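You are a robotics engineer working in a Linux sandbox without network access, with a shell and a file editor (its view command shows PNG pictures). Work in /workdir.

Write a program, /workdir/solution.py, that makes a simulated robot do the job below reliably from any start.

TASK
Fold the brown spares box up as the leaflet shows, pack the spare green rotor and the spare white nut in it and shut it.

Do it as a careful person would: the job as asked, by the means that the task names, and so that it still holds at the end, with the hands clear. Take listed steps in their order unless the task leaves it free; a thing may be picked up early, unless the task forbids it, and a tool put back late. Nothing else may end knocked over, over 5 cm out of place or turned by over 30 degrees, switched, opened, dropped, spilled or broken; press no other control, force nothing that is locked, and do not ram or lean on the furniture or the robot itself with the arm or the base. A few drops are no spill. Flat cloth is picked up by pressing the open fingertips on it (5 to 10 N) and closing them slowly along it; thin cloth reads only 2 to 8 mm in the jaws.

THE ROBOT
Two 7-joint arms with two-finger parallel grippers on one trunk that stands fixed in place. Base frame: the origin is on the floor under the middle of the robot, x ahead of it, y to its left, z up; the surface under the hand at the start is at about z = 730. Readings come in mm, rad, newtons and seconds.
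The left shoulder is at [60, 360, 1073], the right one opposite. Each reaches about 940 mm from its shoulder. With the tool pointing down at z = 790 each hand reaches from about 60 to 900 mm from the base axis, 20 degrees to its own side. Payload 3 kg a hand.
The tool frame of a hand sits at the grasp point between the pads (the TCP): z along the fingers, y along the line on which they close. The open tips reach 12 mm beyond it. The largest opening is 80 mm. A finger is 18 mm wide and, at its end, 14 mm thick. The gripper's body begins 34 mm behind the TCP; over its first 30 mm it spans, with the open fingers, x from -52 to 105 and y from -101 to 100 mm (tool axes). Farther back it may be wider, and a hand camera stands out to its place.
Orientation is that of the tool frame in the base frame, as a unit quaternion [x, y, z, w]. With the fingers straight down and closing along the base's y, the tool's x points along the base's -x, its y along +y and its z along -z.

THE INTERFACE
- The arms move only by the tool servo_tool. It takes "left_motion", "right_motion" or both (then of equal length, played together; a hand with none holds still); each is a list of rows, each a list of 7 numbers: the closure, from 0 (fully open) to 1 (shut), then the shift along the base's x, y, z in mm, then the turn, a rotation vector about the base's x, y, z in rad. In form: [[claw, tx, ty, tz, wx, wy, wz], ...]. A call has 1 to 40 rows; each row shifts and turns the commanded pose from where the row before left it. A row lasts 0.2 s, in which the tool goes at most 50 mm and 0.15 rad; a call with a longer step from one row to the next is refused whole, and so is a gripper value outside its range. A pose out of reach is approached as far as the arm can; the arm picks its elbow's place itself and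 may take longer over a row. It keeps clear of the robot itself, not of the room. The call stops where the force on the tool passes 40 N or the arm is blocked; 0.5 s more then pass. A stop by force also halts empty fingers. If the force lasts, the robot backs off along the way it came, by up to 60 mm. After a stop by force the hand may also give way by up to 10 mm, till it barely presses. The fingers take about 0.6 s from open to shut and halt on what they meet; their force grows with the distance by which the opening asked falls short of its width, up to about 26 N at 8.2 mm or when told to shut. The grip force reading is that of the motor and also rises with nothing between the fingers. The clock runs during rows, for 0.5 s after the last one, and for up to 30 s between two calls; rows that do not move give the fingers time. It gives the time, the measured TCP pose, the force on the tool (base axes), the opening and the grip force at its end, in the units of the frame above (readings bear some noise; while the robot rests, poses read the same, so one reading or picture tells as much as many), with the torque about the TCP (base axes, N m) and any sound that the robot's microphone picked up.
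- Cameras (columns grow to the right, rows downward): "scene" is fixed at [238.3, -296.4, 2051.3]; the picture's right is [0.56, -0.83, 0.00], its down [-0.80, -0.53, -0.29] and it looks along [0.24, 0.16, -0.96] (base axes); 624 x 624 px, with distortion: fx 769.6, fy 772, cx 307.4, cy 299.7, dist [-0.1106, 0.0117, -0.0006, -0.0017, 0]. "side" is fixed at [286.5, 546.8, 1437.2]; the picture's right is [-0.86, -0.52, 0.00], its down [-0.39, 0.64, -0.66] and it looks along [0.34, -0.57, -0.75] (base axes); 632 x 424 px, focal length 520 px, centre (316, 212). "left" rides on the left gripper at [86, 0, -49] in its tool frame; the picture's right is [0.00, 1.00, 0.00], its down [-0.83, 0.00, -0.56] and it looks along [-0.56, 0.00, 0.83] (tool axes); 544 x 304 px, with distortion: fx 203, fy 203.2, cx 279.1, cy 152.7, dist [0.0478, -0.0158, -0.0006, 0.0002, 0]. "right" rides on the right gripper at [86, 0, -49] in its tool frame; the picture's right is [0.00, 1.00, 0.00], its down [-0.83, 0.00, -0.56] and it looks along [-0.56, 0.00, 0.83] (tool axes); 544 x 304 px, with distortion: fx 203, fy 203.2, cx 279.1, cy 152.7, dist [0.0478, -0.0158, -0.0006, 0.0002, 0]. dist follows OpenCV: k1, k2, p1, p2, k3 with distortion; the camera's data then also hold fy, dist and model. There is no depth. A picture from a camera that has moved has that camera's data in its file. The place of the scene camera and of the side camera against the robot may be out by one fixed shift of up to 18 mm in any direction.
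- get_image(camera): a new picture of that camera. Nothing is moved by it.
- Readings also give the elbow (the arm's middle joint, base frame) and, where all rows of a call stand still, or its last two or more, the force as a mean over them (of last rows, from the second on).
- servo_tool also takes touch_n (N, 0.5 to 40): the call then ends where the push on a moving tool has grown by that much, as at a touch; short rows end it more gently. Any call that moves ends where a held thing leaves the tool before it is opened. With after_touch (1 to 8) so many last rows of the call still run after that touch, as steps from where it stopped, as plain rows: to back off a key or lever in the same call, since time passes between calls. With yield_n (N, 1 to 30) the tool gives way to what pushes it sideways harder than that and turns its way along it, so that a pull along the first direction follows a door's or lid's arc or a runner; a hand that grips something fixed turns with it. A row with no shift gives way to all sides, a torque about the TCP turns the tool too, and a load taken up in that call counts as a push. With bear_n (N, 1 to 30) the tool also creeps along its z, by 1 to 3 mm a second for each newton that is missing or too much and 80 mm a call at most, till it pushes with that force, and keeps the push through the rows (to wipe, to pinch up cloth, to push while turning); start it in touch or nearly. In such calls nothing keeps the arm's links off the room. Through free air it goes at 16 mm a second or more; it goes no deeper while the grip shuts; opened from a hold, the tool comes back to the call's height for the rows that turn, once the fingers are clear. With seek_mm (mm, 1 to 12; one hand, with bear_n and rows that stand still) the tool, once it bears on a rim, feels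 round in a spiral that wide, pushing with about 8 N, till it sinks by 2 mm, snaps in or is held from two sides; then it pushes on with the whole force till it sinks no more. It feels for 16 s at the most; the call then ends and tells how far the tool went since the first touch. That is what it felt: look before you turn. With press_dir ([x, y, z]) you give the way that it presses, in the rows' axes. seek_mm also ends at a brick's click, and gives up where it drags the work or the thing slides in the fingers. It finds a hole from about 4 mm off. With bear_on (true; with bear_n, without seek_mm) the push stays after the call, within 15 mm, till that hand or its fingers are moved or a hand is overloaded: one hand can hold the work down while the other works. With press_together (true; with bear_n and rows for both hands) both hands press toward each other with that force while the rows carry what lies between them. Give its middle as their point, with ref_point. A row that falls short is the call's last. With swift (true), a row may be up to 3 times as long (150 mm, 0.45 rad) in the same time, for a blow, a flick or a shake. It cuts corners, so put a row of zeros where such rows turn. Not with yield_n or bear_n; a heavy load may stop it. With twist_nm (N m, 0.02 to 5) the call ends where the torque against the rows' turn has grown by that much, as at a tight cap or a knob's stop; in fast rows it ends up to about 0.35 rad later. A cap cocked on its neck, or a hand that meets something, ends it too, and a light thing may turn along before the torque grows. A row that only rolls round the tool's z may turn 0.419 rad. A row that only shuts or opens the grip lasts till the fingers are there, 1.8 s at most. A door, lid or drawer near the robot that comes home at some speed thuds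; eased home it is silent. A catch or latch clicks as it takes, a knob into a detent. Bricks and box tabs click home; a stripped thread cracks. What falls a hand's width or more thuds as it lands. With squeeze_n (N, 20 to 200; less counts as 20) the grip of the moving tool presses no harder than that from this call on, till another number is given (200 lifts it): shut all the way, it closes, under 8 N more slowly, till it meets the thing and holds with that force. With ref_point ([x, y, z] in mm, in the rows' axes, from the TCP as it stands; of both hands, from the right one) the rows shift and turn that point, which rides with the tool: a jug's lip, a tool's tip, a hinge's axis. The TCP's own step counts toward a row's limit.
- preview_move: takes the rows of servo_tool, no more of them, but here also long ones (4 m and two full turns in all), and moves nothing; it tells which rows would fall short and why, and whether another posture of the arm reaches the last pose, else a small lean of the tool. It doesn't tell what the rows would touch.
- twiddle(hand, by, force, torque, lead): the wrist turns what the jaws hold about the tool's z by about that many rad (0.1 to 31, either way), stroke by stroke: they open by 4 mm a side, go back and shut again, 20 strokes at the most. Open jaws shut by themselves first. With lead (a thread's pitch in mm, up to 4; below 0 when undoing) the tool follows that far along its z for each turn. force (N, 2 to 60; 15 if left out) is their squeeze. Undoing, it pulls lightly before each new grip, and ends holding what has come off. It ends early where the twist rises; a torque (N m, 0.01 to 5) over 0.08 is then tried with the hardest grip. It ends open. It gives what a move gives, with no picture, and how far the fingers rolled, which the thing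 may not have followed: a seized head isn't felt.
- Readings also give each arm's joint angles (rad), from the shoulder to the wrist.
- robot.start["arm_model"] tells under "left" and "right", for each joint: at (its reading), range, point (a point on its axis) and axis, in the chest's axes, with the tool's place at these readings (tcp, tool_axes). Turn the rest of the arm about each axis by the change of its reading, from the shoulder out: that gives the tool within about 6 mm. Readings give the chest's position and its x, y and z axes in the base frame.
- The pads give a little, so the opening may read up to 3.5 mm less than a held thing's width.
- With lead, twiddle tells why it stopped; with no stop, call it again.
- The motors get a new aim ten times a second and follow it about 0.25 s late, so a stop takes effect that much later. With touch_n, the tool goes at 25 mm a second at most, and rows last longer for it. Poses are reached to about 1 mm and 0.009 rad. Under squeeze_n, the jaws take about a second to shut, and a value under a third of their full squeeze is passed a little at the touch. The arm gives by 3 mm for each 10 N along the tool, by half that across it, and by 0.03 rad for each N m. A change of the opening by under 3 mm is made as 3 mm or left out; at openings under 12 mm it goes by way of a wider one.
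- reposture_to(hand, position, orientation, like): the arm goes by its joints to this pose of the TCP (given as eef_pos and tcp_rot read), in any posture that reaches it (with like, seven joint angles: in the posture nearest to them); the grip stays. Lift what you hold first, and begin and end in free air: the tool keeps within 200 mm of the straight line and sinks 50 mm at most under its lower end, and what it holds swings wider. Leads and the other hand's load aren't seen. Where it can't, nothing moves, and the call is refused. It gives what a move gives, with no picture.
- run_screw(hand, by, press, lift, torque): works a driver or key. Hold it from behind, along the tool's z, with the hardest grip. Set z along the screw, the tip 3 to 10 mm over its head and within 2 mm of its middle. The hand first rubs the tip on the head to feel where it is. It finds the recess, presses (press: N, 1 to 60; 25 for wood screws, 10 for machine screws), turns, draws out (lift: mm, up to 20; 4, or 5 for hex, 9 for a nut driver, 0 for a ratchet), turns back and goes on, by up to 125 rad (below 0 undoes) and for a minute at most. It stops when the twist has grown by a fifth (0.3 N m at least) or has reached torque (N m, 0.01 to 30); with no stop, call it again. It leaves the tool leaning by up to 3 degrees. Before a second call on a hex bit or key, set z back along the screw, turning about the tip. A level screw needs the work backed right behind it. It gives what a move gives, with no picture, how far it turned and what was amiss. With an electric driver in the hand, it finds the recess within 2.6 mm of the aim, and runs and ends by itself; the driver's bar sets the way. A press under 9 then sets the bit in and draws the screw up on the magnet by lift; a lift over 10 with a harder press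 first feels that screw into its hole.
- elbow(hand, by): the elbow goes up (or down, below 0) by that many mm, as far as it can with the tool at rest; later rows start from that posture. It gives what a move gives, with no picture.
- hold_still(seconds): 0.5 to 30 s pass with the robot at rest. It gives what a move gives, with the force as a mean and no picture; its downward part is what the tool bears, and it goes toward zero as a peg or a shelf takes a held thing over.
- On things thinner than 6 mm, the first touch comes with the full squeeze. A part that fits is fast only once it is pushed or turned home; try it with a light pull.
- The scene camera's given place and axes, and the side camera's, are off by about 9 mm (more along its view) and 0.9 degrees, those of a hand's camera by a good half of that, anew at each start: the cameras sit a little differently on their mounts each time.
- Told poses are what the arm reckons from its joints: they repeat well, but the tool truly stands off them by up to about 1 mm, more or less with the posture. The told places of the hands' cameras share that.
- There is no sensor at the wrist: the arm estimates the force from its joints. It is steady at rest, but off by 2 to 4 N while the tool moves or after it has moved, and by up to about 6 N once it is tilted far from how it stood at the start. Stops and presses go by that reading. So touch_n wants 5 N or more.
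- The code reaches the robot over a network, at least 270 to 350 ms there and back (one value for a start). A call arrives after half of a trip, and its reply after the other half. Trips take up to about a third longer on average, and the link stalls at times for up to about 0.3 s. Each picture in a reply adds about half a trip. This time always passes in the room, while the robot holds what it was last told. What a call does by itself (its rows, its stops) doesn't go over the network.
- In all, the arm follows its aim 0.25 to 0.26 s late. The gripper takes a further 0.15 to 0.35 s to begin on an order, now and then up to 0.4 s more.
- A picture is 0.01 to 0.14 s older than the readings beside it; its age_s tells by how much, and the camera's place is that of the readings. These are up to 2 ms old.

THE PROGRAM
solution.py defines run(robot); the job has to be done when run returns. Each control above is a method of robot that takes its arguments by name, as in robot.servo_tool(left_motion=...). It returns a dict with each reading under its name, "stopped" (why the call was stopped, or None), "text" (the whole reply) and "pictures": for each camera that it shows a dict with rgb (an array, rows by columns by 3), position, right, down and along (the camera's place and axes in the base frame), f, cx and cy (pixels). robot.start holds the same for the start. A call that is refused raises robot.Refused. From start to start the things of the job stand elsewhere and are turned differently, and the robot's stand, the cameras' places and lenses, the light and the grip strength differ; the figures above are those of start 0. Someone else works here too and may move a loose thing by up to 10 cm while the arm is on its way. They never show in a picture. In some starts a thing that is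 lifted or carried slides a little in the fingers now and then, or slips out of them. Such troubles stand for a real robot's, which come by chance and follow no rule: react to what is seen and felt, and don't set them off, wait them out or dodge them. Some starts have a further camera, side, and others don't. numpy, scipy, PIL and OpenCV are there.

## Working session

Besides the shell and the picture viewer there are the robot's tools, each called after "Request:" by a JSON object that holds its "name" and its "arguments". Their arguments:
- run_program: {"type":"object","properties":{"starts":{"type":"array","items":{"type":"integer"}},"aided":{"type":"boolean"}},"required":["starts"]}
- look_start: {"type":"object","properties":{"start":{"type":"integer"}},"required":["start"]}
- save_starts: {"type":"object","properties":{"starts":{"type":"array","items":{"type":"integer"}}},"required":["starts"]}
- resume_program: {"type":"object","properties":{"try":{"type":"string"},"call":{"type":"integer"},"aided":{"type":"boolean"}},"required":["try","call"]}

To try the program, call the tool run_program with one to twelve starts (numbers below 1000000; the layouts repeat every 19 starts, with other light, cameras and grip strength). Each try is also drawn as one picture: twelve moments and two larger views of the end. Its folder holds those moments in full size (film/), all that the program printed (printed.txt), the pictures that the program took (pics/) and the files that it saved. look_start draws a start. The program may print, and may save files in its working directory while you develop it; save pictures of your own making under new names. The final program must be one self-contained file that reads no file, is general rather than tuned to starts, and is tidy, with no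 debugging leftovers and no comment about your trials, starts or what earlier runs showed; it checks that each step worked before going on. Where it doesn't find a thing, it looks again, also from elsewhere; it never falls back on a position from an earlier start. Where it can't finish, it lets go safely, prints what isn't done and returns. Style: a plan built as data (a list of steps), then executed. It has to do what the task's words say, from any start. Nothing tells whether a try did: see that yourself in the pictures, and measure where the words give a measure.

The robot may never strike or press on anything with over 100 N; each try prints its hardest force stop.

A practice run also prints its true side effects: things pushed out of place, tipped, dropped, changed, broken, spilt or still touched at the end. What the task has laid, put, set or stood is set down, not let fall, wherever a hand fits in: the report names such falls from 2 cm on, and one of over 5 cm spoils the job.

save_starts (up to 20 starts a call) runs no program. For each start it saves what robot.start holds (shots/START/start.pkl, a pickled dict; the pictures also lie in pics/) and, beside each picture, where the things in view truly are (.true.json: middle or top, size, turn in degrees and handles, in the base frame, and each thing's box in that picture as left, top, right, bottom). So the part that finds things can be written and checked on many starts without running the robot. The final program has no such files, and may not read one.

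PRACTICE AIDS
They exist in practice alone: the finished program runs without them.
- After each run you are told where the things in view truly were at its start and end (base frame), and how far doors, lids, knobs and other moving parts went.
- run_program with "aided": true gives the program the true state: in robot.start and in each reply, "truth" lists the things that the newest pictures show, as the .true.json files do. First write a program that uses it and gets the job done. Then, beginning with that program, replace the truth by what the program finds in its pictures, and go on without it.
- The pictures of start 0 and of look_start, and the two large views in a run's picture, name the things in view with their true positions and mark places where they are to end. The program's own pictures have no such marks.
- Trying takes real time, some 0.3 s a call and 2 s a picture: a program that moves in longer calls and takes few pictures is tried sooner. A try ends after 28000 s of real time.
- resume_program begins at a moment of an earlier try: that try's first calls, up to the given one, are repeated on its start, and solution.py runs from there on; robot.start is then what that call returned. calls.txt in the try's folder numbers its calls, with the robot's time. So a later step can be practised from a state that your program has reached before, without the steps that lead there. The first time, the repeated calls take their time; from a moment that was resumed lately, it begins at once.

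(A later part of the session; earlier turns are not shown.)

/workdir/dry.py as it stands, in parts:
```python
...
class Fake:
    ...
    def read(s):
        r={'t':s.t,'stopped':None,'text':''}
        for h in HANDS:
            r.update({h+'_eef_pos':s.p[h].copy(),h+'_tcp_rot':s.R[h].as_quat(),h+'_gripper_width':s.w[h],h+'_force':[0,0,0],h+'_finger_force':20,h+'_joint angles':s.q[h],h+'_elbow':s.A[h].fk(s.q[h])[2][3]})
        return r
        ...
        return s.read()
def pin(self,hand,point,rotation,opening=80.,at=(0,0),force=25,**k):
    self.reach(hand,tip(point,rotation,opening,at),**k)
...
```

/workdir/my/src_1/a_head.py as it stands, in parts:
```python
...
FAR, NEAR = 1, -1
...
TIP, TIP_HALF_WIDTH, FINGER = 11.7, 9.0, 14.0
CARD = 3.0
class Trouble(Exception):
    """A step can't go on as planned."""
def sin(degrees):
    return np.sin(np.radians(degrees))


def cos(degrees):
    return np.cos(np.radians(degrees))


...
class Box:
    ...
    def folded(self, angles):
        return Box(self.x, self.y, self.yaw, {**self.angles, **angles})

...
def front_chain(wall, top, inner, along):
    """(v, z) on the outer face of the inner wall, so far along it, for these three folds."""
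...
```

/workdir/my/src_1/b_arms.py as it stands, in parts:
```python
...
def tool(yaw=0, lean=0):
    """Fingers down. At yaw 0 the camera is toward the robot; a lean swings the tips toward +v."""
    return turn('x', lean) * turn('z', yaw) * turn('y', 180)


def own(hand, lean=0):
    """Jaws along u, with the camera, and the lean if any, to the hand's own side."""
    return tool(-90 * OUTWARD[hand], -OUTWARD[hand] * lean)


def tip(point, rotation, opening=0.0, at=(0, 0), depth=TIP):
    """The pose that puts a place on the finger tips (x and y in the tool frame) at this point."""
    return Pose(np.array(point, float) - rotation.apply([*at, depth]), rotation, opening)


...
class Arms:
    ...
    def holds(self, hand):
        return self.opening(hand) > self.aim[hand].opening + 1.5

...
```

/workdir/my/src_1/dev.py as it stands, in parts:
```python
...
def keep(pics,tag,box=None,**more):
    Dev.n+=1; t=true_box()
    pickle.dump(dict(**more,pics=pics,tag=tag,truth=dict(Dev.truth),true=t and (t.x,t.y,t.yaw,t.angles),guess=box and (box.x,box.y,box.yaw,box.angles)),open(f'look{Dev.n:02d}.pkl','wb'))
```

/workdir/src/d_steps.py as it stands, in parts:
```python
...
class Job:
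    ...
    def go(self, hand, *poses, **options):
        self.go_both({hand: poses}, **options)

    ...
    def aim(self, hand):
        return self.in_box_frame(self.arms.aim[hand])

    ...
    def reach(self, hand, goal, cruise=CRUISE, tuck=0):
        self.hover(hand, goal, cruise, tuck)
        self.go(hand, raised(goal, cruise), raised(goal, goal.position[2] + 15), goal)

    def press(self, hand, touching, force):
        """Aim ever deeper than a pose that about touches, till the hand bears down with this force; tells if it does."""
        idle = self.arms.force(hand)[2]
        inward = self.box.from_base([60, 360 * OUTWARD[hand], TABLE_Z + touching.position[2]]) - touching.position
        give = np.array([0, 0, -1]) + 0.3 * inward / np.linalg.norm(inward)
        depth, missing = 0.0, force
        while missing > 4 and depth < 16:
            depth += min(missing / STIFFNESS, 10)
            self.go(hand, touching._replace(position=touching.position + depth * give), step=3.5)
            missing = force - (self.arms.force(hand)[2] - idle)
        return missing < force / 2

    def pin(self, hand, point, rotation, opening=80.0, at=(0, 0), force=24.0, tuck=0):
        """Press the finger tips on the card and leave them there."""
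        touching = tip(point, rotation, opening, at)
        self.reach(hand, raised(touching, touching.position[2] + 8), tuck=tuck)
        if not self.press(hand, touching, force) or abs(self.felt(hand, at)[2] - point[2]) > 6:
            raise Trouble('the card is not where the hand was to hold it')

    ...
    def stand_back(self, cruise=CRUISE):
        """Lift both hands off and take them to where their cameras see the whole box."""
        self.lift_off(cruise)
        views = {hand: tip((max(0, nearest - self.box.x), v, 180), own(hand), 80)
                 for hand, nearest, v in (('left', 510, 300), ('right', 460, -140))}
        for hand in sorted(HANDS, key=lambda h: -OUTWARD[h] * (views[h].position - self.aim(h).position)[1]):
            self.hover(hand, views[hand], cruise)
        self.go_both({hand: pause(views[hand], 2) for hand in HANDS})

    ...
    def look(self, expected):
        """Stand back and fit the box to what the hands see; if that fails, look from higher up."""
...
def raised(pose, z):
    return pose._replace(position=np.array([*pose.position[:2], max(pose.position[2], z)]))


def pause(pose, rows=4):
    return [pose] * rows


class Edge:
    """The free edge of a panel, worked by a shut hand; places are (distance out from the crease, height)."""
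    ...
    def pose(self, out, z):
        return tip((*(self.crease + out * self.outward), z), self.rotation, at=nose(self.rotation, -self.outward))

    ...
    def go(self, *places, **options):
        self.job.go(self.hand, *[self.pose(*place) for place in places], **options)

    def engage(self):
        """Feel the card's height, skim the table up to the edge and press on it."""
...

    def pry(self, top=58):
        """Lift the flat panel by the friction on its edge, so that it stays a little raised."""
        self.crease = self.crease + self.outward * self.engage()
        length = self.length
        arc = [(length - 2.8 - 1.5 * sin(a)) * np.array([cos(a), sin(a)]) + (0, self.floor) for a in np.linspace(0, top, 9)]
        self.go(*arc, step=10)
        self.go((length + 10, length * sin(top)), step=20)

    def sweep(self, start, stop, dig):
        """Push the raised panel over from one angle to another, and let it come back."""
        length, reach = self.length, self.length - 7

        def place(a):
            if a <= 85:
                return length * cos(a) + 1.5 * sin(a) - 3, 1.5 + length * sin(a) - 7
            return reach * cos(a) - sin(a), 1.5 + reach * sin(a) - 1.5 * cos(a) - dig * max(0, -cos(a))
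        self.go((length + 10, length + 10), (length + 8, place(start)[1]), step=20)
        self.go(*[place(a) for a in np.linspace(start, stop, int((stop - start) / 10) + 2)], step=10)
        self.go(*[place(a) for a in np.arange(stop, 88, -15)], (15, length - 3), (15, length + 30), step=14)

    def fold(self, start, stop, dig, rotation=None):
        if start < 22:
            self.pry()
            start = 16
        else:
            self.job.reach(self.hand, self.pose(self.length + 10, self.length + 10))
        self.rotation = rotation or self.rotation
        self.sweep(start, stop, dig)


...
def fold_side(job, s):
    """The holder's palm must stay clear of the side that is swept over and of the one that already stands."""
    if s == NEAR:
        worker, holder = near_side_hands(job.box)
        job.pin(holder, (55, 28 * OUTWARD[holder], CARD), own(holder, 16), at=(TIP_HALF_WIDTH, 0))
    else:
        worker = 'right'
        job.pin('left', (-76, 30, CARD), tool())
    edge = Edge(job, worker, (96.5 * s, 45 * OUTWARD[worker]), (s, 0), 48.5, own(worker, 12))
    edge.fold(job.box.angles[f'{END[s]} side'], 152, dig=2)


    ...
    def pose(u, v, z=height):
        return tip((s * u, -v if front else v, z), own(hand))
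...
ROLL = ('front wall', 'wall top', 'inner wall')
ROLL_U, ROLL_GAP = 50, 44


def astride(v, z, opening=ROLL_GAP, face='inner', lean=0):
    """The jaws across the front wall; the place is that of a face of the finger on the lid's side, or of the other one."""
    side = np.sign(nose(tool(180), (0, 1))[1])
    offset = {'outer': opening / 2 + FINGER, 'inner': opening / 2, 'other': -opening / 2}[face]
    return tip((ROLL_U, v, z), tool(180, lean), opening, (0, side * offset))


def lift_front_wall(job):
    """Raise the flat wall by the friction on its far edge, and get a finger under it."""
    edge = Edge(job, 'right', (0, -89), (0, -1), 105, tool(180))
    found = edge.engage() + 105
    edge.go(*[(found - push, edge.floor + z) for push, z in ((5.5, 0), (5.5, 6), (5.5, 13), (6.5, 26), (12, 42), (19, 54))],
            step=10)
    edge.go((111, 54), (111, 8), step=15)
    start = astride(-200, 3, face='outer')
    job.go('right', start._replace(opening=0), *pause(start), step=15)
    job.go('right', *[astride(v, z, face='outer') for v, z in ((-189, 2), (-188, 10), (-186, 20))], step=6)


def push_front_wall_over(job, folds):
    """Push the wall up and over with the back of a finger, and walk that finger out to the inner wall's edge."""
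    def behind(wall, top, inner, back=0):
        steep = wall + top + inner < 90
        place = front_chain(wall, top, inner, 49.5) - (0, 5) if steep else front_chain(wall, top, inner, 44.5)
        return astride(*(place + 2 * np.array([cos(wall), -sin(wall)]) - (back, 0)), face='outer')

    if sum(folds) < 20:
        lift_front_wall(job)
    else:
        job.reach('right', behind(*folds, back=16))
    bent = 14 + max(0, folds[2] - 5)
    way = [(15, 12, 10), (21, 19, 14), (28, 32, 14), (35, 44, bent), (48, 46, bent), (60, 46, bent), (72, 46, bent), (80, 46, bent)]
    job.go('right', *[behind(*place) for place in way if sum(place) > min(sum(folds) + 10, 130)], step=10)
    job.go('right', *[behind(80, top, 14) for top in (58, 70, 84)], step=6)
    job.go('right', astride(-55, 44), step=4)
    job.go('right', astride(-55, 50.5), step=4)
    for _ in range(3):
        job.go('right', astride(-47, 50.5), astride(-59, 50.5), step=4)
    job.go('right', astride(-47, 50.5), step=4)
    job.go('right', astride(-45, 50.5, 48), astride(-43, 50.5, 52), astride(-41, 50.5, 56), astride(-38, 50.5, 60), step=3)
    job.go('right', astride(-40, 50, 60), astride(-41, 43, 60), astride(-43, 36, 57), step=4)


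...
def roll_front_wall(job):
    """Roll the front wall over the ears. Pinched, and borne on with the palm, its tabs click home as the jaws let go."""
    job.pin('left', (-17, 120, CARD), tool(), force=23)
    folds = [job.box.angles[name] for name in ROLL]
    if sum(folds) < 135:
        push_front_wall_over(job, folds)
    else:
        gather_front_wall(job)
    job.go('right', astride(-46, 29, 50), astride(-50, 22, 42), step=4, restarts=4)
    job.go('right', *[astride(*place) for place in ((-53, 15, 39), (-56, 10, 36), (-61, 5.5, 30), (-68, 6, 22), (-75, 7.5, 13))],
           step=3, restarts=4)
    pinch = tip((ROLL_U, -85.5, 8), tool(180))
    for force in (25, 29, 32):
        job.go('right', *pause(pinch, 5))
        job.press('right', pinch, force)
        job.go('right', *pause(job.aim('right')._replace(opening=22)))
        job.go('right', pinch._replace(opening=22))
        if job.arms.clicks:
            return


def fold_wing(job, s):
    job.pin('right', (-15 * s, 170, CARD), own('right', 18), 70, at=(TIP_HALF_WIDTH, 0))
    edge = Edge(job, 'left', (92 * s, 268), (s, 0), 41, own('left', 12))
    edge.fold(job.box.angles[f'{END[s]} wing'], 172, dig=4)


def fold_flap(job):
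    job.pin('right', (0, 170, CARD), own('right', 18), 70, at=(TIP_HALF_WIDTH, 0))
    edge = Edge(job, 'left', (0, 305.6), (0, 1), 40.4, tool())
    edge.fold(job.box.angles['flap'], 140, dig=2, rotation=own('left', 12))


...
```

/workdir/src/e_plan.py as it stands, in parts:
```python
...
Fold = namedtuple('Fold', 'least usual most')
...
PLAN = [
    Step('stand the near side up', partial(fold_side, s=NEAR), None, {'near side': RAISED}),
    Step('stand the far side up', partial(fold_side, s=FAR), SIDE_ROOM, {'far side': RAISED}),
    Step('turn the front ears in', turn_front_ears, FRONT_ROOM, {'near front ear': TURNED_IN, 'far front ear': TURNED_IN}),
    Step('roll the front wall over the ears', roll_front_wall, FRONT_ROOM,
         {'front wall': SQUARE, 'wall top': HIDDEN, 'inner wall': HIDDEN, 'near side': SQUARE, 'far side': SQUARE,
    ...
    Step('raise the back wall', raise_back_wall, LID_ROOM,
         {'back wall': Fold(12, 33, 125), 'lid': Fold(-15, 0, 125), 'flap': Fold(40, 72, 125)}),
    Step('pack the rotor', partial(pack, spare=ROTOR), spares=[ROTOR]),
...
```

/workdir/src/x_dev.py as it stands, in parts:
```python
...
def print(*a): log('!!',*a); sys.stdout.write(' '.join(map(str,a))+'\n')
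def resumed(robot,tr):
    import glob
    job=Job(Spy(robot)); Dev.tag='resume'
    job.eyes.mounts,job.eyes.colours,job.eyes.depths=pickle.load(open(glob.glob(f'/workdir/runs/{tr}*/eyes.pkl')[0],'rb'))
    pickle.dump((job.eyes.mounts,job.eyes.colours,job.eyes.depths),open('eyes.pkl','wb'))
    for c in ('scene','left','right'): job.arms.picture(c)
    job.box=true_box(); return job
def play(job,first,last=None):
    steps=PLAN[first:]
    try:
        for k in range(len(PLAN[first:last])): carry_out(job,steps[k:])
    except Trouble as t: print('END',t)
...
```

```bash
cd /workdir && python3 - <<'E'
s=open('src/d_steps.py').read()
def rep(a,b):
    global s
    assert s.count(a)==1,(s.count(a),a)
    s=s.replace(a,b)
rep("def press(self, hand, touching, force):","def press(self, hand, touching, force, brace=(0, 0)):")
rep("give = np.array([0, 0, -1]) + 0.3 * inward / np.linalg.norm(inward)","give = np.array([*np.multiply(brace, 0.25), -1]) + 0.3 * inward / np.linalg.norm(inward)")
rep('''force=24.0, tuck=0):
        """Press the finger tips on the card and leave them there."""''','''force=24.0, tuck=0, brace=(0, 0)):
        """Press the finger tips on the card and leave them there, braced against the push that is to come."""''')
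rep("self.press(hand, touching, force) or","self.press(hand, touching, force, brace) or")
rep("own(holder, 16), at=(TIP_HALF_WIDTH, 0))","own(holder, 16), at=(TIP_HALF_WIDTH, 0), brace=(s, 0))")
rep("job.pin('left', (-76, 30, CARD), tool())","job.pin('left', (-76, 30, CARD), tool(), brace=(s, 0))")
rep("(-15 * s, 170, CARD), own('right', 18), 70, at=(TIP_HALF_WIDTH, 0))","(-15 * s, 170, CARD), own('right', 18), 70, at=(TIP_HALF_WIDTH, 0), brace=(s, 0))")
rep("(0, 170, CARD), own('right', 18), 70, at=(TIP_HALF_WIDTH, 0))","(0, 170, CARD), own('right', 18), 70, at=(TIP_HALF_WIDTH, 0), brace=(0, 1))")
rep("def pry(self, top=58)","def pry(self, top=40)")
rep("(length - 2.8 - 1.5 * sin(a))","(length - 3.6 - 2.5 * sin(a))")
rep("np.linspace(0, top, 9)]","np.linspace(0, top, 8)]")
rep('''    def sweep(self, start, stop, dig):
        """Push the raised panel over from one angle to another, and let it come back."""''','''    def sweep(self, lowest, stop, dig):
        """Get behind the raised panel at this height, push it over to this angle, and let it come back."""''')
rep("return length * cos(a) + 1.5 * sin(a) - 3, 1.5 + length * sin(a) - 7","return length * cos(a) + 1.5 * sin(a) - 3.5, max(lowest, length * sin(a) - 5.5)")
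rep('''        self.go((length + 10, length + 10), (length + 8, place(start)[1]), step=20)
        self.go(*[place(a) for a in np.linspace(start, stop, int((stop - start) / 10) + 2)], step=10)
''','''        self.go((length + 10, 30), (length + 8, lowest + 6), step=20)
        self.go((length + 6, lowest), (length, lowest), *[place(a) for a in np.linspace(10, stop, int(stop / 10) + 1)], step=10)
''')
rep('''        if start < 22:
            self.pry()
            start = 16
        else:
            self.job.reach(self.hand, self.pose(self.length + 10, self.length + 10))
        self.rotation = rotation or self.rotation
        self.sweep(start, stop, dig)
''','''        if start < 22:
            self.pry()
        else:
            self.job.reach(self.hand, self.pose(self.length + 10, 30))
        lowest = self.floor + 0.8 if start < 22 and not rotation else 6
        self.rotation = rotation or self.rotation
        self.sweep(lowest, stop, dig)
''')
rep("('right', 460, -140)","('right', 400, -140)")
a=s.index("    def behind(wall"); b=s.index("    job.go('right', astride(-55, 44), step=4)")
s=s[:a]+'''    def behind(wall, top, inner, below, back=0):
        steep = wall + top + inner < 90
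        place = front_chain(wall, top, inner, 49.5) - (0, below) if steep else front_chain(wall, top, inner, 49.5 - below)
        return astride(*(place + 2 * np.array([cos(wall), -sin(wall)]) - (back, 0)), face='outer')

    if sum(folds) < 20:
        lift_front_wall(job)
        way = np.array(ROLL_WAY)
    else:
        job.reach('right', behind(*folds, 9, back=16))
        job.go('right', behind(*folds, 9), step=6)
        way = np.maximum(ROLL_WAY, np.add([*folds, 0], (8, 12, 8, 0)))
    for leg, step in zip(np.split(way, (3, 6, 8)), (10, 10, 10, 6)):
        job.go('right', *[behind(*place) for place in leg], step=step)
'''+s[b:]
rep("ROLL_U, ROLL_GAP = 50, 44\n",'''ROLL_U, ROLL_GAP = 50, 44
ROLL_WAY = [(15, 12, 10, 5), (21, 19, 14, 5), (28, 32, 14, 8), (35, 44, 14, 11), (48, 46, 14, 11), (60, 46, 14, 11),
            (72, 46, 14, 9), (80, 46, 14, 8), (80, 58, 14, 5), (80, 70, 14, 5), (80, 84, 14, 5)]
''')
a=s.index("    pinch = tip((ROLL_U"); b=s.index("def fold_wing")
s=s[:a]+'''    loose = tip((ROLL_U, -85.5, 8), tool(180), 22)
    job.go('right', *pause(loose._replace(opening=0)))
    if not job.arms.holds('right'):
        raise Trouble('the fingers missed the wall')
    job.go('right', *pause(loose))
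    for force in (25, 29, 32):
        job.press('right', loose, force)
        bearing = job.aim('right')
        if not job.arms.clicks:
            job.go('right', *pause(bearing._replace(opening=0)))
            job.go('right', *[raised(bearing, bearing.position[2] + rise) for rise in (1, 1.2, 1.4, 1.6)])
        job.go('right', loose, step=5)
        if job.arms.clicks:
            return


'''+s[b:]
open('src/d_steps.py','w').write(s)
s=open('src/e_plan.py').read()
rep(", 'lid': Fold(-15, 0, 125), 'flap': Fold(40, 72, 125)}",", 'lid': Fold(-15, 0, 125)}")
rep("Fold(12, 33, 125)","Fold(12, 29, 125)")
open('src/e_plan.py','w').write(s)
E
python3 dry.py 405,-60,-20 410,60,10 near\ side 2>&1 | grep -v "survey\|total"; grep -E "\] (lead|let_go|shut_lid)" runs/088_start13/log.txt | cut -c1-150; cat > src/t.py <<'E'
def run(robot):
    job=resumed(robot,'088_start7'); fold_side(job,NEAR)
E
./B t
```

```text
--- box 405.0 -60.0
Traceback (most recent call last):
  File "/workdir/dry.py", line 99, in <module>
    for a in [a for a in sys.argv[1:] if a[0].isdigit()] or ['420,100','490,20','580,-20']: dry(*map(float,a.split(',')),only=only)
                                                                                            ~~~^^^^^^^^^^^^^^^^^^^^^^^^^^^^^^^^^^^^
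  File "/workdir/dry.py", line 89, in dry
    step.action(job); job.stand_back(); job.box=job.box.folded({n:f.usual for n,f in step.folds.items()})
    ~~~~~~~~~~~^^^^^
  File "sol", line 839, in fold_side
  File "/workdir/dry.py", line 72, in pin
    self.reach(hand,tip(point,rotation,opening,at),**k)
    ~~~~~~~~~~^^^^^^^^^^^^^^^^^^^^^^^^^^^^^^^^^^^^^^^^^
TypeError: Job.reach() got an unexpected keyword argument 'brace'
[641] lead  L -11,234,174 e -1,0,1 F -1,1,-2 w2.8 (r F -6,2,20) | BW=27 LID=22 FL=66
[646] lead  L -11,61,235 e -1,0,0 F 2,1,0 w2.8 | BW=80 LID=16 FL=36
[650] lead  L -10,229,178 e 0,0,1 F 0,3,1 w2.8 | BW=37 LID=11 FL=70
[653] let_go  L -11,201,231 e -1,1,0 F 0,1,-1 w55.6 | BW=28 LID=6
[766] shut_lid  L 30,282,89 e 0,1,0 F -1,1,0 w34.6 | box=0,3 y0
[772] shut_lid  L 30,34,167 e 0,1,1 F -1,1,1 | BW=90 LID=32 box=0,3 y0 t1
[775] shut_lid  R -14,-143,82 e 1,0,-1 F -2,2,-2 w60.0 | LID=30 box=-1,-4 y-0
[778] shut_lid  L 30,-15,99 e 0,1,1 F -2,1,2 | LID=69 box=-1,-12 y-1
[780] shut_lid  (l F -2,1,6) R -15,-87,81 e 0,0,0 F -1,0,-4 w60.0 | FL=124 box=-1,-13 y-1
[782] shut_lid  L 30,-19,86 e 0,1,2 F -2,3,5 R -15,-91,68 e 0,-1,-1 F -2,0,-1 w60.0 | LID=77 box=-1,-11 y-1
[784] shut_lid  (l F -1,0,1) R -14,-128,97 e 1,0,0 F -3,4,0 w60.0 | FL=96 box=-1,-12 y-1
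[787] shut_lid  L 31,-22,63 e 1,0,2 F 0,0,3 | LID=92 FL=88 box=0,-12 y-1
[789] shut_lid  L 30,-22,90 e 0,1,0 F 0,0,-1 | BW=87 box=0,-12 y-1
```

Request:
{"name": "resume_program", "arguments": {"try": "088_start7", "call": 8, "aided": true}}

```text
start 7: the program ran to its end; ended at 49 s after 19 calls; force stops 0; side effects: spares box is still touched; spares box right side is still touched; picture: runs/092_start7/film.png
truly, at the start (base frame, mm): brown spares box middle [641.0, -5.0, 731.0], turned 3.0 degrees; spare green rotor middle [570.0, -367.0, 746.0], turned 75.0 degrees; brown spares box inside top [641.0, -3.0, 733.0], turned 3.0 degrees; spare white nut middle [633.0, -439.0, 743.0], turned 45.0 degrees; brown spares box left back ear middle [514.0, 100.0, 731.0], turned to 0.0 degrees (shut 90.0, open 0.0); brown spares box left side middle [520.0, -12.0, 731.0], turned to 0.0 degrees (shut 90.0, open 0.0); brown spares box back wall middle [634.0, 108.0, 731.0], turned to -0.0 degrees (shut 90.0, open 0.0); brown spares box left lid wing middle [517.0, 212.0, 731.0], turned to 0.0 degrees (shut 90.0, open 0.0); grey tray middle [590.0, -395.0, 735.0], turned 45.0 degrees; brown spares box left front ear middle [527.0, -127.0, 731.0], turned to -0.0 degrees (shut 90.0, open 0.0); brown spares box lid middle [627.0, 216.0, 731.0], turned to 0.0 degrees (shut 90.0, open 0.0); brown spares box front wall middle [647.0, -118.0, 731.0], turned to -0.0 degrees (shut 90.0, open 0.0); brown spares box wall top middle [649.0, -145.0, 731.0], turned to -0.0 degrees (shut 90.0, open 0.0); brown spares box inner wall middle [651.0, -172.0, 731.0], turned to 0.0 degrees (shut 90.0, open 0.0); brown spares box right back ear middle [754.0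, 115.0, 731.0], turned to 0.0 degrees (shut 90.0, open 0.0); brown spares box right side middle [761.0, 2.0, 731.0], turned to 0.0 degrees (shut 90.0, open 0.0)
truly, at the end (base frame, mm): brown spares box middle [641.0, -5.0, 731.0], turned 3.0 degrees; spare green rotor middle [570.0, -367.0, 746.0], turned 75.0 degrees; brown spares box inside top [641.0, -3.0, 733.0], turned 3.0 degrees; spare white nut middle [633.0, -439.0, 743.0], turned 45.0 degrees; brown spares box right side middle [761.0, 2.0, 731.0], turned to 0.0 degrees (shut 90.0, open 0.0); brown spares box left side middle [538.0, -11.0, 755.0], turned to 74.3 degrees (shut 90.0, open 0.0); brown spares box left back ear middle [527.0, 101.0, 753.0], turned to -9.2 degrees (shut 90.0, open 0.0); brown spares box front wall middle [647.0, -118.0, 731.0], turned to 0.0 degrees (shut 90.0, open 0.0); brown spares box right front ear middle [768.0, -113.0, 732.0], turned to 0.0 degrees (shut 90.0, open 0.0); brown spares box wall top middle [649.0, -146.0, 732.0], turned to -0.0 degrees (shut 90.0, open 0.0); brown spares box back wall middle [634.0, 108.0, 731.0], turned to 0.0 degrees (shut 90.0, open 0.0); brown spares box right back ear middle [755.0, 114.0, 732.0], turned to 0.0 degrees (shut 90.0, open 0.0); brown spares box inner wall middle [650.0, -172.0, 732.0], turned to -0.0 degrees (shut 90.0, open 0.0); brown spares box left front ear middle [540.0, -126.0, 753.0], turned to -9.1 degrees (shut 90.0, open 0.0); brown spares box left lid wing middle [518.0, 213.0, 732.0], turned to -0.0 degrees (shut 90.0, open 0.0); brown spares box lid middle [628.0, 216.0, 732.0], turned to -0.0 degrees (shut 90.0, open 0.0)
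truly, parts that move: brown spares box left back ear turns from 90 (shut) to 0 (open) degrees: 0 at the start, -16.8 to 0 on the way, -9.2 at the end; brown spares box left side turns from 90 (shut) to 0 (open) degrees: 0 at the start, 0 to 143.5 on the way, 74.3 at the end; brown spares box back wall turns from 90 (shut) to 0 (open) degrees: -0 at the start, -0 to -0 on the way, 0 at the end; brown spares box left lid wing turns from 90 (shut) to 0 (open) degrees: 0 at the start, 0 to 0 on the way, -0 at the end; brown spares box left front ear turns from 90 (shut) to 0 (open) degrees: -0 at the start, -16.8 to -0 on the way, -9.1 at the end; brown spares box lid turns from 90 (shut) to 0 (open) degrees: 0 at the start, 0 to 0 on the way, -0 at the end; brown spares box front wall turns from 90 (shut) to 0 (open) degrees: -0 at the start, -0 to -0 on the way, 0 at the end; brown spares box wall top turns from 90 (shut) to 0 (open) degrees: -0 at the start, -0 to -0 on the way, -0 at the end
```

```bash
cd /workdir && my/L | grep -v repos | cut -c1-130
```

```text
/workdir/runs/092_start7/
[22] reach  R 55,-23,25 e 0,0,0 F -1,2,2 |
[24] press  R 53,-23,17 e 3,1,10 F 2,3,19 |
[24] press  R 53,-23,17 e 4,1,13 F 4,3,22 |
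[26] press  R 53,-23,17 e 5,1,14 F 5,4,26 |
[31] reach  L -137,48,21 e 0,0,0 F 1,-2,0 |
[32] engage  L -138,47,17 e -1,0,5 F -3,1,13 |
[34] engage  L -165,47,16 e 0,0,1 F 1,0,1 |
[35] engage  L -166,48,14 e -1,0,0 F 1,0,1 |
[37] engage  L -158,48,14 e -2,0,0 F -4,-1,1 |
[39] pry  L -147,48,41 e -5,1,-1 F -12,1,1 | LS=35
[40] pry  L -169,48,43 e -1,1,1 F 2,0,0 | LS=12
[42] sweep  L -166,48,21 e 0,1,0 F 1,-1,1 |
[46] sweep  L -77,48,36 e -5,0,4 F -14,4,12 | LS=144 LF=-17 LB=-17
[49] sweep  L -124,48,90 e 0,1,0 F 0,1,-1 | LS=74 LF=-9 LB=-9
```

```bash
cd /workdir && sed -i 's/force=25,\*\*k):/force=25,brace=0,**k):/; s/extract_stack()\[-2\].name==.slide./extract_stack()[-2].name in("slide","roll_front_wall")/' dry.py; python3 dry.py 405,-60,-20 410,60,10 near\ side 2>&1 | grep -v "survey\|total"; grep -n "^>>\|^==" runs/088_start10/log.txt | sed -n 9,14p | cut -c1-60; grep -B2 -m2 "FW=15(5)" runs/088_start10/log.txt | cut -c1-60;  my/C 397 088_start10; cat > src/t.py <<'E'
def run(robot):
    job=resumed(robot,'088_start10'); job.look({n:f.usual for n,f in PLAN[3].folds.items()}); play(job,3,4)
E
./B t
```

```text
--- box 405.0 -60.0
--- box 410.0 60.0
98:>> at 459,-0 y-0.2 err -1.2,0.5,-0.2 q0.95 clicks 0
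118:>> at 456,-2 y-1.0 err -1.6,0.7,-0.3 RS=70(73) q0.85 cli
119:== turn the front ears in
136:>> at 457,-2 y-0.8 err -2.0,0.3,-0.1 LF=62(61) RF=60(57)
137:== roll the front wall over the ears
186:>> at 455,-1 y-1.0 err -2.7,1.1,-0.4 FW=15(5) WT=15(26) 
  reposture
[405] stand_back  L 54,300,192 e 1,0,0 F -1,1,-1 R 3,-140,19
>> at 455,-1 y-1.0 err -2.7,1.1,-0.4 FW=15(5) WT=15(26) IW=-
187 396.6 s servo_tool
```

Request:
{"name": "resume_program", "arguments": {"try": "088_start10", "call": 187, "aided": true}}

```text
start 10: the program ran to its end; ended at 730 s after 144 calls; force stops 0; side effects: none; picture: runs/093_start10/film.png
truly, at the start (base frame, mm): brown spares box middle [409.0, -62.0, 731.0], turned -19.0 degrees; spare green rotor middle [390.0, -334.0, 746.0], turned 105.0 degrees; brown spares box inside top [410.0, -60.0, 733.0], turned -19.0 degrees; spare white nut middle [481.0, -363.0, 743.0], turned 75.0 degrees; brown spares box right side middle [524.0, -101.0, 731.0], turned to 0.0 degrees (shut 90.0, open 0.0); brown spares box right back ear middle [560.0, 6.0, 731.0], turned to 0.0 degrees (shut 90.0, open 0.0); brown spares box back wall middle [446.0, 45.0, 731.0], turned to -0.0 degrees (shut 90.0, open 0.0); brown spares box front wall middle [373.0, -169.0, 731.0], turned to -0.0 degrees (shut 90.0, open 0.0); brown spares box right front ear middle [486.0, -210.0, 731.0], turned to -0.0 degrees (shut 90.0, open 0.0); grey tray middle [421.0, -348.0, 735.0], turned 75.0 degrees; brown spares box right lid wing middle [587.0, 115.0, 731.0], turned to 0.0 degrees (shut 90.0, open 0.0); brown spares box lid middle [481.0, 147.0, 731.0], turned to 0.0 degrees (shut 90.0, open 0.0); brown spares box left side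 middle [295.0, -23.0, 731.0], turned to 0.0 degrees (shut 90.0, open 0.0); brown spares box left back ear middle [332.0, 84.0, 731.0], turned to 0.0 degrees (shut 90.0, open 0.0); brown spares box wall top middle [364.0, -195.0, 731.0], turned to -0.0 degrees (shut 90.0, open 0.0); brown spares box inner wall middle [355.0, -221.0, 731.0], turned to 0.0 degrees (shut 90.0, open 0.0)
truly, at the end (base frame, mm): brown spares box middle [457.0, -2.0, 732.0], turned -1.0 degrees; spare green rotor middle [390.0, -334.0, 746.0], turned 105.0 degrees; brown spares box inside top [457.0, 0.0, 733.0], turned -1.0 degrees; spare white nut middle [481.0, -363.0, 743.0], turned 75.0 degrees; brown spares box inner wall middle [456.0, -161.0, 758.0], turned to -0.1 degrees (shut 90.0, open 0.0); brown spares box wall top middle [456.0, -141.0, 739.0], turned to 37.5 degrees (shut 90.0, open 0.0); brown spares box left front ear middle [381.0, -101.0, 759.0], turned to 60.7 degrees (shut 90.0, open 0.0); brown spares box right front ear middle [536.0, -105.0, 762.0], turned to 55.8 degrees (shut 90.0, open 0.0); brown spares box front wall middle [456.0, -115.0, 734.0], turned to 6.4 degrees (shut 90.0, open 0.0); brown spares box lid flap middle [460.0, 323.0, 732.0], turned to 0.0 degrees (shut 90.0, open 0.0); brown spares box right lid wing middle [570.0, 221.0, 732.0], turned to 0.1 degrees (shut 90.0, open 0.0); brown spares box lid middle [459.0, 219.0, 731.0], turned to -0.0 degrees (shut 90.0, open 0.0); brown spares box left side middle [357.0, -1.0, 755.0], turned to 80.4 degrees (shut 90.0, open 0.0); brown spares box right side middle [561.0, -3.0, 755.0], turned to 73.1 degrees (shut 90.0, open 0.0); brown spares box right back ear middle [564.0, 110.0, 754.0],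 turned to -4.3 degrees (shut 90.0, open 0.0); brown spares box left lid wing middle [349.0, 223.0, 732.0], turned to 0.2 degrees (shut 90.0, open 0.0)
truly, parts that move: brown spares box right side turns from 90 (shut) to 0 (open) degrees: 0 at the start, 0 to 75.1 on the way, 73.1 at the end; brown spares box right back ear turns from 90 (shut) to 0 (open) degrees: 0 at the start, -4.4 to 0 on the way, -4.3 at the end; brown spares box back wall turns from 90 (shut) to 0 (open) degrees: -0 at the start, -0 to 0.8 on the way, -0 at the end; brown spares box front wall turns from 90 (shut) to 0 (open) degrees: -0 at the start, -0 to 21.9 on the way, 6.4 at the end; brown spares box right front ear turns from 90 (shut) to 0 (open) degrees: -0 at the start, -0 to 57.1 on the way, 55.8 at the end; brown spares box right lid wing turns from 90 (shut) to 0 (open) degrees: 0 at the start, 0 to 0.1 on the way, 0.1 at the end; brown spares box lid turns from 90 (shut) to 0 (open) degrees: 0 at the start, 0 to 0 on the way, -0 at the end; brown spares box left side turns from 90 (shut) to 0 (open) degrees: 0 at the start, 0 to 80.5 on the way, 80.4 at the end
While trying to roll the front wall over the ears: the fingers missed the wall
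While trying to roll the front wall over the ears: the fingers missed the wall
While trying to roll the front wall over the ears: the fingers missed the wall
While trying to roll the front wall over the ears: the fingers missed the wall
While trying to roll the front wall over the ears: the fingers missed the wall
END could not roll the front wall over the ears
```

```bash
cd /workdir && N=100 my/L | grep -v "repos\|lift_off\|stand_back" | sed -e 's/ box=2,0 y0//' -e 's/push_front_wall_over/over/' | cut -c1-125
```

```text
/workdir/runs/093_start10/
[509] over  R 49,-82,61 e -1,0,0 F -1,0,1 w43.9 | box=2,-1 y0
[510] over  R 50,-76,56 e 0,1,0 F 0,0,-1 w43.9 | box=2,-1 y0
[511] over  R 50,-77,62 e 0,0,0 F -2,1,-2 w43.9 | box=2,-1 y0
[513] over  R 49,-81,62 e -1,0,0 F 0,0,1 w43.9 | box=2,-1 y0
[515] over  R 49,-81,63 e -1,0,0 F -1,1,-1 w43.9 | box=2,-1 y0
[517] over  R 50,-81,62 e 0,0,0 F -1,1,0 w43.9 | box=2,-1 y0
[519] over  R 49,-68,62 e -1,1,0 F -1,1,0 w43.9 | box=2,-1 y0
[520] over  R 50,-68,62 e 0,0,0 F 0,2,0 w60.0 | box=2,-1 y0
[523] over  R 50,-71,48 e 0,0,0 F 0,0,0 w57.1 | box=2,-1 y0
[524] roll_front_wall  R 50,-71,34 e 0,0,0 F 0,0,1 w42.5 | box=2,-1 y0
[527] roll_front_wall  R 50,-82,19 e 0,0,0 F 0,1,-1 w12.5 | box=2,-1 y0 R:body-RF-1
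[529] roll_front_wall  R 49,-85,20 e -1,0,0 F 0,0,0 | box=2,-1 y0 R:body-RF-1
!! While trying to roll the front wall over the ears: the fingers missed the wall
>> at 457,-1 y-0.7 err -1.3,1.1,-0.0 FW=11(6) WT=22(37) IW=3(-0) LS=79(80) RS=74(73) LF=60(61) RF=58(56) q0.89 clicks 0
[555] reach  L -17,120,23 e 0,0,0 F 0,2,-1 |
[557] press  L -18,121,15 e 2,-1,9 F -1,5,24 |
[562] reach  R 50,-233,46 e 0,0,0 F 0,1,0 w43.9 |
[564] over  R 50,-217,46 e 0,0,0 F 0,-1,0 w43.9 |
[566] over  R 50,-182,81 e 0,1,0 F 0,-1,-1 w43.7 | FW=19 WT=57 IW=5
[568] over  R 50,-128,94 e 0,0,0 F -1,0,0 w43.9 | FW=6 WT=37 IW=-0
[570] over  R 50,-98,92 e 0,1,0 F -1,-1,2 w43.9 |
[572] over  R 50,-82,63 e 0,0,0 F 0,2,1 w43.9 |
[573] over  R 50,-77,55 e 0,0,0 F -1,0,-1 w43.9 |
[574] over  R 50,-78,62 e 0,-1,0 F -1,0,-1 w43.9 |
[576] over  R 50,-81,62 e 0,0,0 F 2,2,0 w43.9 |
[578] over  R 50,-81,62 e 0,0,0 F 0,2,-2 w43.9 |
[580] over  R 50,-81,62 e 0,0,0 F 0,2,0 w43.9 |
[582] over  R 50,-69,62 e 0,0,0 F 0,0,0 w43.9 |
[584] over  R 50,-68,62 e 0,0,0 F 0,1,0 w60.0 |
[586] over  R 50,-71,48 e 0,0,0 F 0,0,0 w57.1 |
[588] roll_front_wall  R 50,-71,34 e 0,0,0 F 0,0,1 w42.0 |
[590] roll_front_wall  R 50,-81,19 e 0,0,0 F 0,0,0 w13.2 | R:body-RF-2
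[592] roll_front_wall  R 50,-85,20 e 0,0,0 F 0,0,0 | R:body-RF-1
!! While trying to roll the front wall over the ears: the fingers missed the wall
>> at 456,-1 y-0.7 err -1.6,1.4,-0.0 FW=10(6) WT=17(37) IW=10(-0) LS=80(80) RS=74(73) LF=60(61) RF=58(56) q0.90 clicks 0
[619] reach  L -18,120,23 e -1,0,0 F -2,1,2 | box=2,-1 y0
[620] press  L -18,121,15 e 1,0,9 F -3,5,26 | box=2,-1 y0
[626] reach  R 49,-233,45 e -1,0,0 F -1,-2,0 w43.9 | box=2,-1 y0
[627] over  R 50,-216,45 e 0,0,0 F -1,0,0 w43.9 | box=2,-1 y0
[629] over  R 50,-182,81 e 0,-1,0 F 1,-1,0 w43.7 | FW=18 WT=58 IW=5 box=2,-1 y0 t1
[632] over  R 50,-126,93 e 0,0,0 F 1,1,0 w43.9 | FW=6 WT=37 IW=-0 box=2,-1 y0
[633] over  R 50,-96,90 e 0,0,0 F 1,0,-1 w43.9 | box=2,-1 y0
[636] over  R 50,-82,60 e 0,0,0 F -1,0,1 w43.9 | box=2,-1 y0
[637] over  R 50,-76,56 e 0,1,0 F 0,1,0 w43.9 | box=2,-1 y0
[638] over  R 50,-77,62 e 0,0,0 F -2,1,0 w43.9 | box=2,-1 y0
[640] over  R 50,-81,62 e 0,0,0 F 0,1,0 w43.9 | box=2,-1 y0
[642] over  R 50,-81,62 e 0,0,0 F -1,1,1 w43.9 | box=2,-1 y0
[644] over  R 50,-81,62 e 0,0,0 F -1,1,0 w43.9 | box=2,-1 y0
[645] over  R 49,-69,62 e -1,0,-1 F 1,0,0 w43.9 | box=2,-1 y0
[647] over  R 50,-68,62 e 0,0,-1 F -1,0,0 w60.0 | box=2,-1 y0
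[650] over  R 50,-72,47 e 0,-1,0 F 0,0,2 w57.1 | box=2,-1 y0
[651] roll_front_wall  R 50,-71,34 e 0,0,0 F -1,0,-1 w42.0 | box=2,-1 y0
[654] roll_front_wall  R 50,-81,19 e 0,0,0 F 0,0,1 w13.0 | box=2,-1 y0 R:body-RF-1
[656] roll_front_wall  R 50,-86,20 e 0,0,0 F -1,0,0 | box=2,-1 y0 R:body-RF-1
!! While trying to roll the front wall over the ears: the fingers missed the wall
>> at 456,-1 y-0.8 err -1.3,1.1,-0.1 FW=8(6) WT=28(37) IW=2(-0) LS=81(80) RS=73(73) LF=60(61) RF=58(56) q0.90 clicks 0
[681] reach  L -17,120,23 e 0,0,0 F 0,0,0 |
[683] press  L -18,121,15 e 1,0,9 F -1,4,27 |
[688] reach  R 49,-231,45 e -1,1,0 F -1,0,0 w43.9 |
[690] over  R 50,-216,45 e 0,0,0 F -1,0,0 w43.9 |
[692] over  R 50,-177,82 e 0,0,0 F 0,-2,-1 w43.7 | FW=20 WT=61 IW=5 box=1,-1 y0 t1
[694] over  R 50,-128,94 e 0,0,0 F 1,-1,-1 w43.9 | FW=6 WT=38 IW=-0
[696] over  R 50,-98,92 e 0,0,0 F 1,0,1 w43.9 |
[698] over  R 50,-82,64 e 0,0,0 F 0,1,0 w43.9 |
[699] over  R 50,-77,56 e 0,0,0 F 1,1,1 w43.9 |
[700] over  R 50,-77,62 e 0,0,0 F 0,0,0 w43.9 |
[702] over  R 49,-81,62 e -1,0,0 F -1,1,-1 w43.9 |
[704] over  R 50,-82,62 e 0,-1,0 F 0,1,-1 w43.9 |
[706] over  R 50,-81,62 e 0,0,0 F -1,1,2 w43.9 |
[708] over  R 50,-69,62 e 0,0,0 F 0,-1,0 w43.9 |
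[710] over  R 50,-69,62 e 0,-1,0 F 0,-1,0 w60.0 |
[712] over  R 50,-72,48 e 0,0,0 F 0,1,1 w57.1 |
[714] roll_front_wall  R 50,-71,33 e 0,0,0 F 0,1,3 w42.0 |
[717] roll_front_wall  R 51,-82,19 e 1,0,0 F 0,1,-1 w13.2 | R:body-RF-1
[718] roll_front_wall  R 50,-85,20 e 0,0,0 F 0,1,0 | R:body-RF-1
!! While trying to roll the front wall over the ears: the fingers missed the wall
>> at 455,-1 y-0.7 err -1.7,0.8,-0.0 FW=7(6) WT=41(38) IW=-10(-0) LS=81(80) RS=73(73) LF=60(61) RF=59(56) q0.89 clicks 0
!! END could not roll the front wall over the ears
```

```bash
cd /workdir && python3 - <<'E'
s=open('src/d_steps.py').read()
def rep(a,b):
    global s
    assert s.count(a)==1,(s.count(a),a)
    s=s.replace(a,b)
a=s.index("ROLL_WAY = "); b=s.index("def astride")
s=s[:a]+"\n\n"+s[b:]
a=s.index("def lift_front_wall"); b=s.index("    job.go('right', astride(-55, 44), step=4)")
s=s[:a]+'''def behind(wall, top, inner, below=5, back=0):
    """The back of a finger on the inner wall, so far below its edge."""
    steep = wall + top + inner < 90
    place = front_chain(wall, top, inner, 49.5) - (0, below) if steep else front_chain(wall, top, inner, 49.5 - below)
    return astride(*(place + 2 * np.array([cos(wall), -sin(wall)]) - (back, 0)), face='outer')


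def lift_inner_wall(job):
    """Raise the flat strip by the friction on its edge, get a finger under it and bend it up; tells the folds it keeps."""
    edge = Edge(job, 'right', (0, -89), (0, -1), 105, tool(180))
    found = edge.engage() + 105
    edge.go(*[(found - push, edge.floor + z) for push, z in ((5.5, 0), (5.5, 6), (5.5, 13), (6.5, 26), (12, 42), (19, 54))],
            step=10)
    edge.go((111, 54), (111, 8), step=15)
    start = astride(-200, 3, face='outer')
    job.go('right', start._replace(opening=0), *pause(start), step=15)
    job.go('right', *[astride(v, z, face='outer') for v, z in ((-189, edge.floor + 0.6), (-188, 9), (-186, 19))], step=6)
    job.go('right', *[behind(*folds) for folds in ((15, 12, 10), (21, 19, 14), (26, 32, 14), (24, 48, 14))], step=10)
    return 6, 24, 0


def crease_front_wall(job, folds):
    """Push the inner wall upright, take it by its edge and lead the front wall up; tells the folds they keep."""
    v, z = front_chain(*folds, 49.5)
    way = [(v, max(z - 12, 12))] + [place for place in ((-176, 40), (-160, 53), (-137, 60)) if place[0] > v + 8]
    job.reach('right', astride(v - 16, way[0][1], 60, 'other'))
    job.go('right', *[astride(*place, 60, 'other') for place in way], step=10)
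    job.go('right', *[astride(*way[-1], opening, 'other') for opening in (50, 40, 30, 20, 12)])
    arc = [astride(-90 - 48 * cos(a), 60 + 48 * (sin(a) - sin(20)), 0) for a in range(20, 71, 10)]
    job.go('right', *pause(arc[0]), *arc, squeeze_n=20)
    job.go('right', *pause(arc[-1]._replace(opening=ROLL_GAP)))
    return 33, 30, 0


def push_front_wall_over(job, folds):
    """Push the wall up and over with the back of a finger, and walk that finger out to the inner wall's edge."""
    job.reach('right', behind(*folds, 10, back=22))
    way = [(40, 40, 10, 10), (48, 46, 14, 10), (60, 46, 14, 9), (72, 46, 14, 8), (80, 46, 14, 7),
           (80, 58, 14, 5), (80, 70, 14, 5), (80, 84, 14, 5)]
    way = np.maximum(way, np.add([*folds, 0], (8, 12, 8, 0)))
    job.go('right', behind(*folds, 10), *[behind(*place) for place in way[:5]], step=10)
    job.go('right', *[behind(*place) for place in way[5:]], step=6)
'''+s[b:]
rep('''    if sum(folds) < 135:
        push''','''    if sum(folds) < 22:
        folds = lift_inner_wall(job)
    if folds[0] < 22:
        folds = crease_front_wall(job, folds)
    if sum(folds) < 135:
        push''')
open('src/d_steps.py','w').write(s)
E
cat > src/t.py <<'E'
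def run(robot):
    job=resumed(robot,'088_start10'); job.box=job.box.folded({n:0 for n in ROLL})
    try: roll_front_wall(job)
    except Trouble as t: print(t)
E
./B t; python3 dry.py 440,0 600,100 roll | grep roll; grep -A1 -B2 "== roll" runs/088_start10/log.txt | cut -c1-30; my/C 312 088_start10
```

```text
roll the front wall over 101s  hand 3 (push_front_wall_over) elbowR 420 (lift_inner_wall)
roll the front wall over 101s  hand 3 (push_front_wall_over)
[304] stand_back  L 54,300,192
>> at 457,-2 y-0.8 err -2.0,0.
== roll the front wall over th
  reposture
142 305.2 s get_image
```

```bash
cd /workdir; ls; wc -l src/*.py; cat src/t.py; cat B
```

```text
B
__pycache__
build.py
card.py
dry.py
kin.py
lib.py
my
pics
prim.py
runs
shots
solution.py
src
start0
  186 src/a_head.py
  165 src/b_arms.py
  242 src/c_vision.py
  484 src/d_steps.py
   66 src/dev.py
   86 src/e_plan.py
    4 src/t.py
   33 src/x_aided.py
   40 src/x_dev.py
 1306 total
def run(robot):
    job=resumed(robot,'088_start10'); job.box=job.box.folded({n:0 for n in ROLL})
    try: roll_front_wall(job)
    except Trouble as t: print(t)
#!/bin/bash
cd /workdir && python3 build.py a_head b_arms c_vision d_steps e_plan dev x_dev "$@" && python3 -c "import solution"
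```

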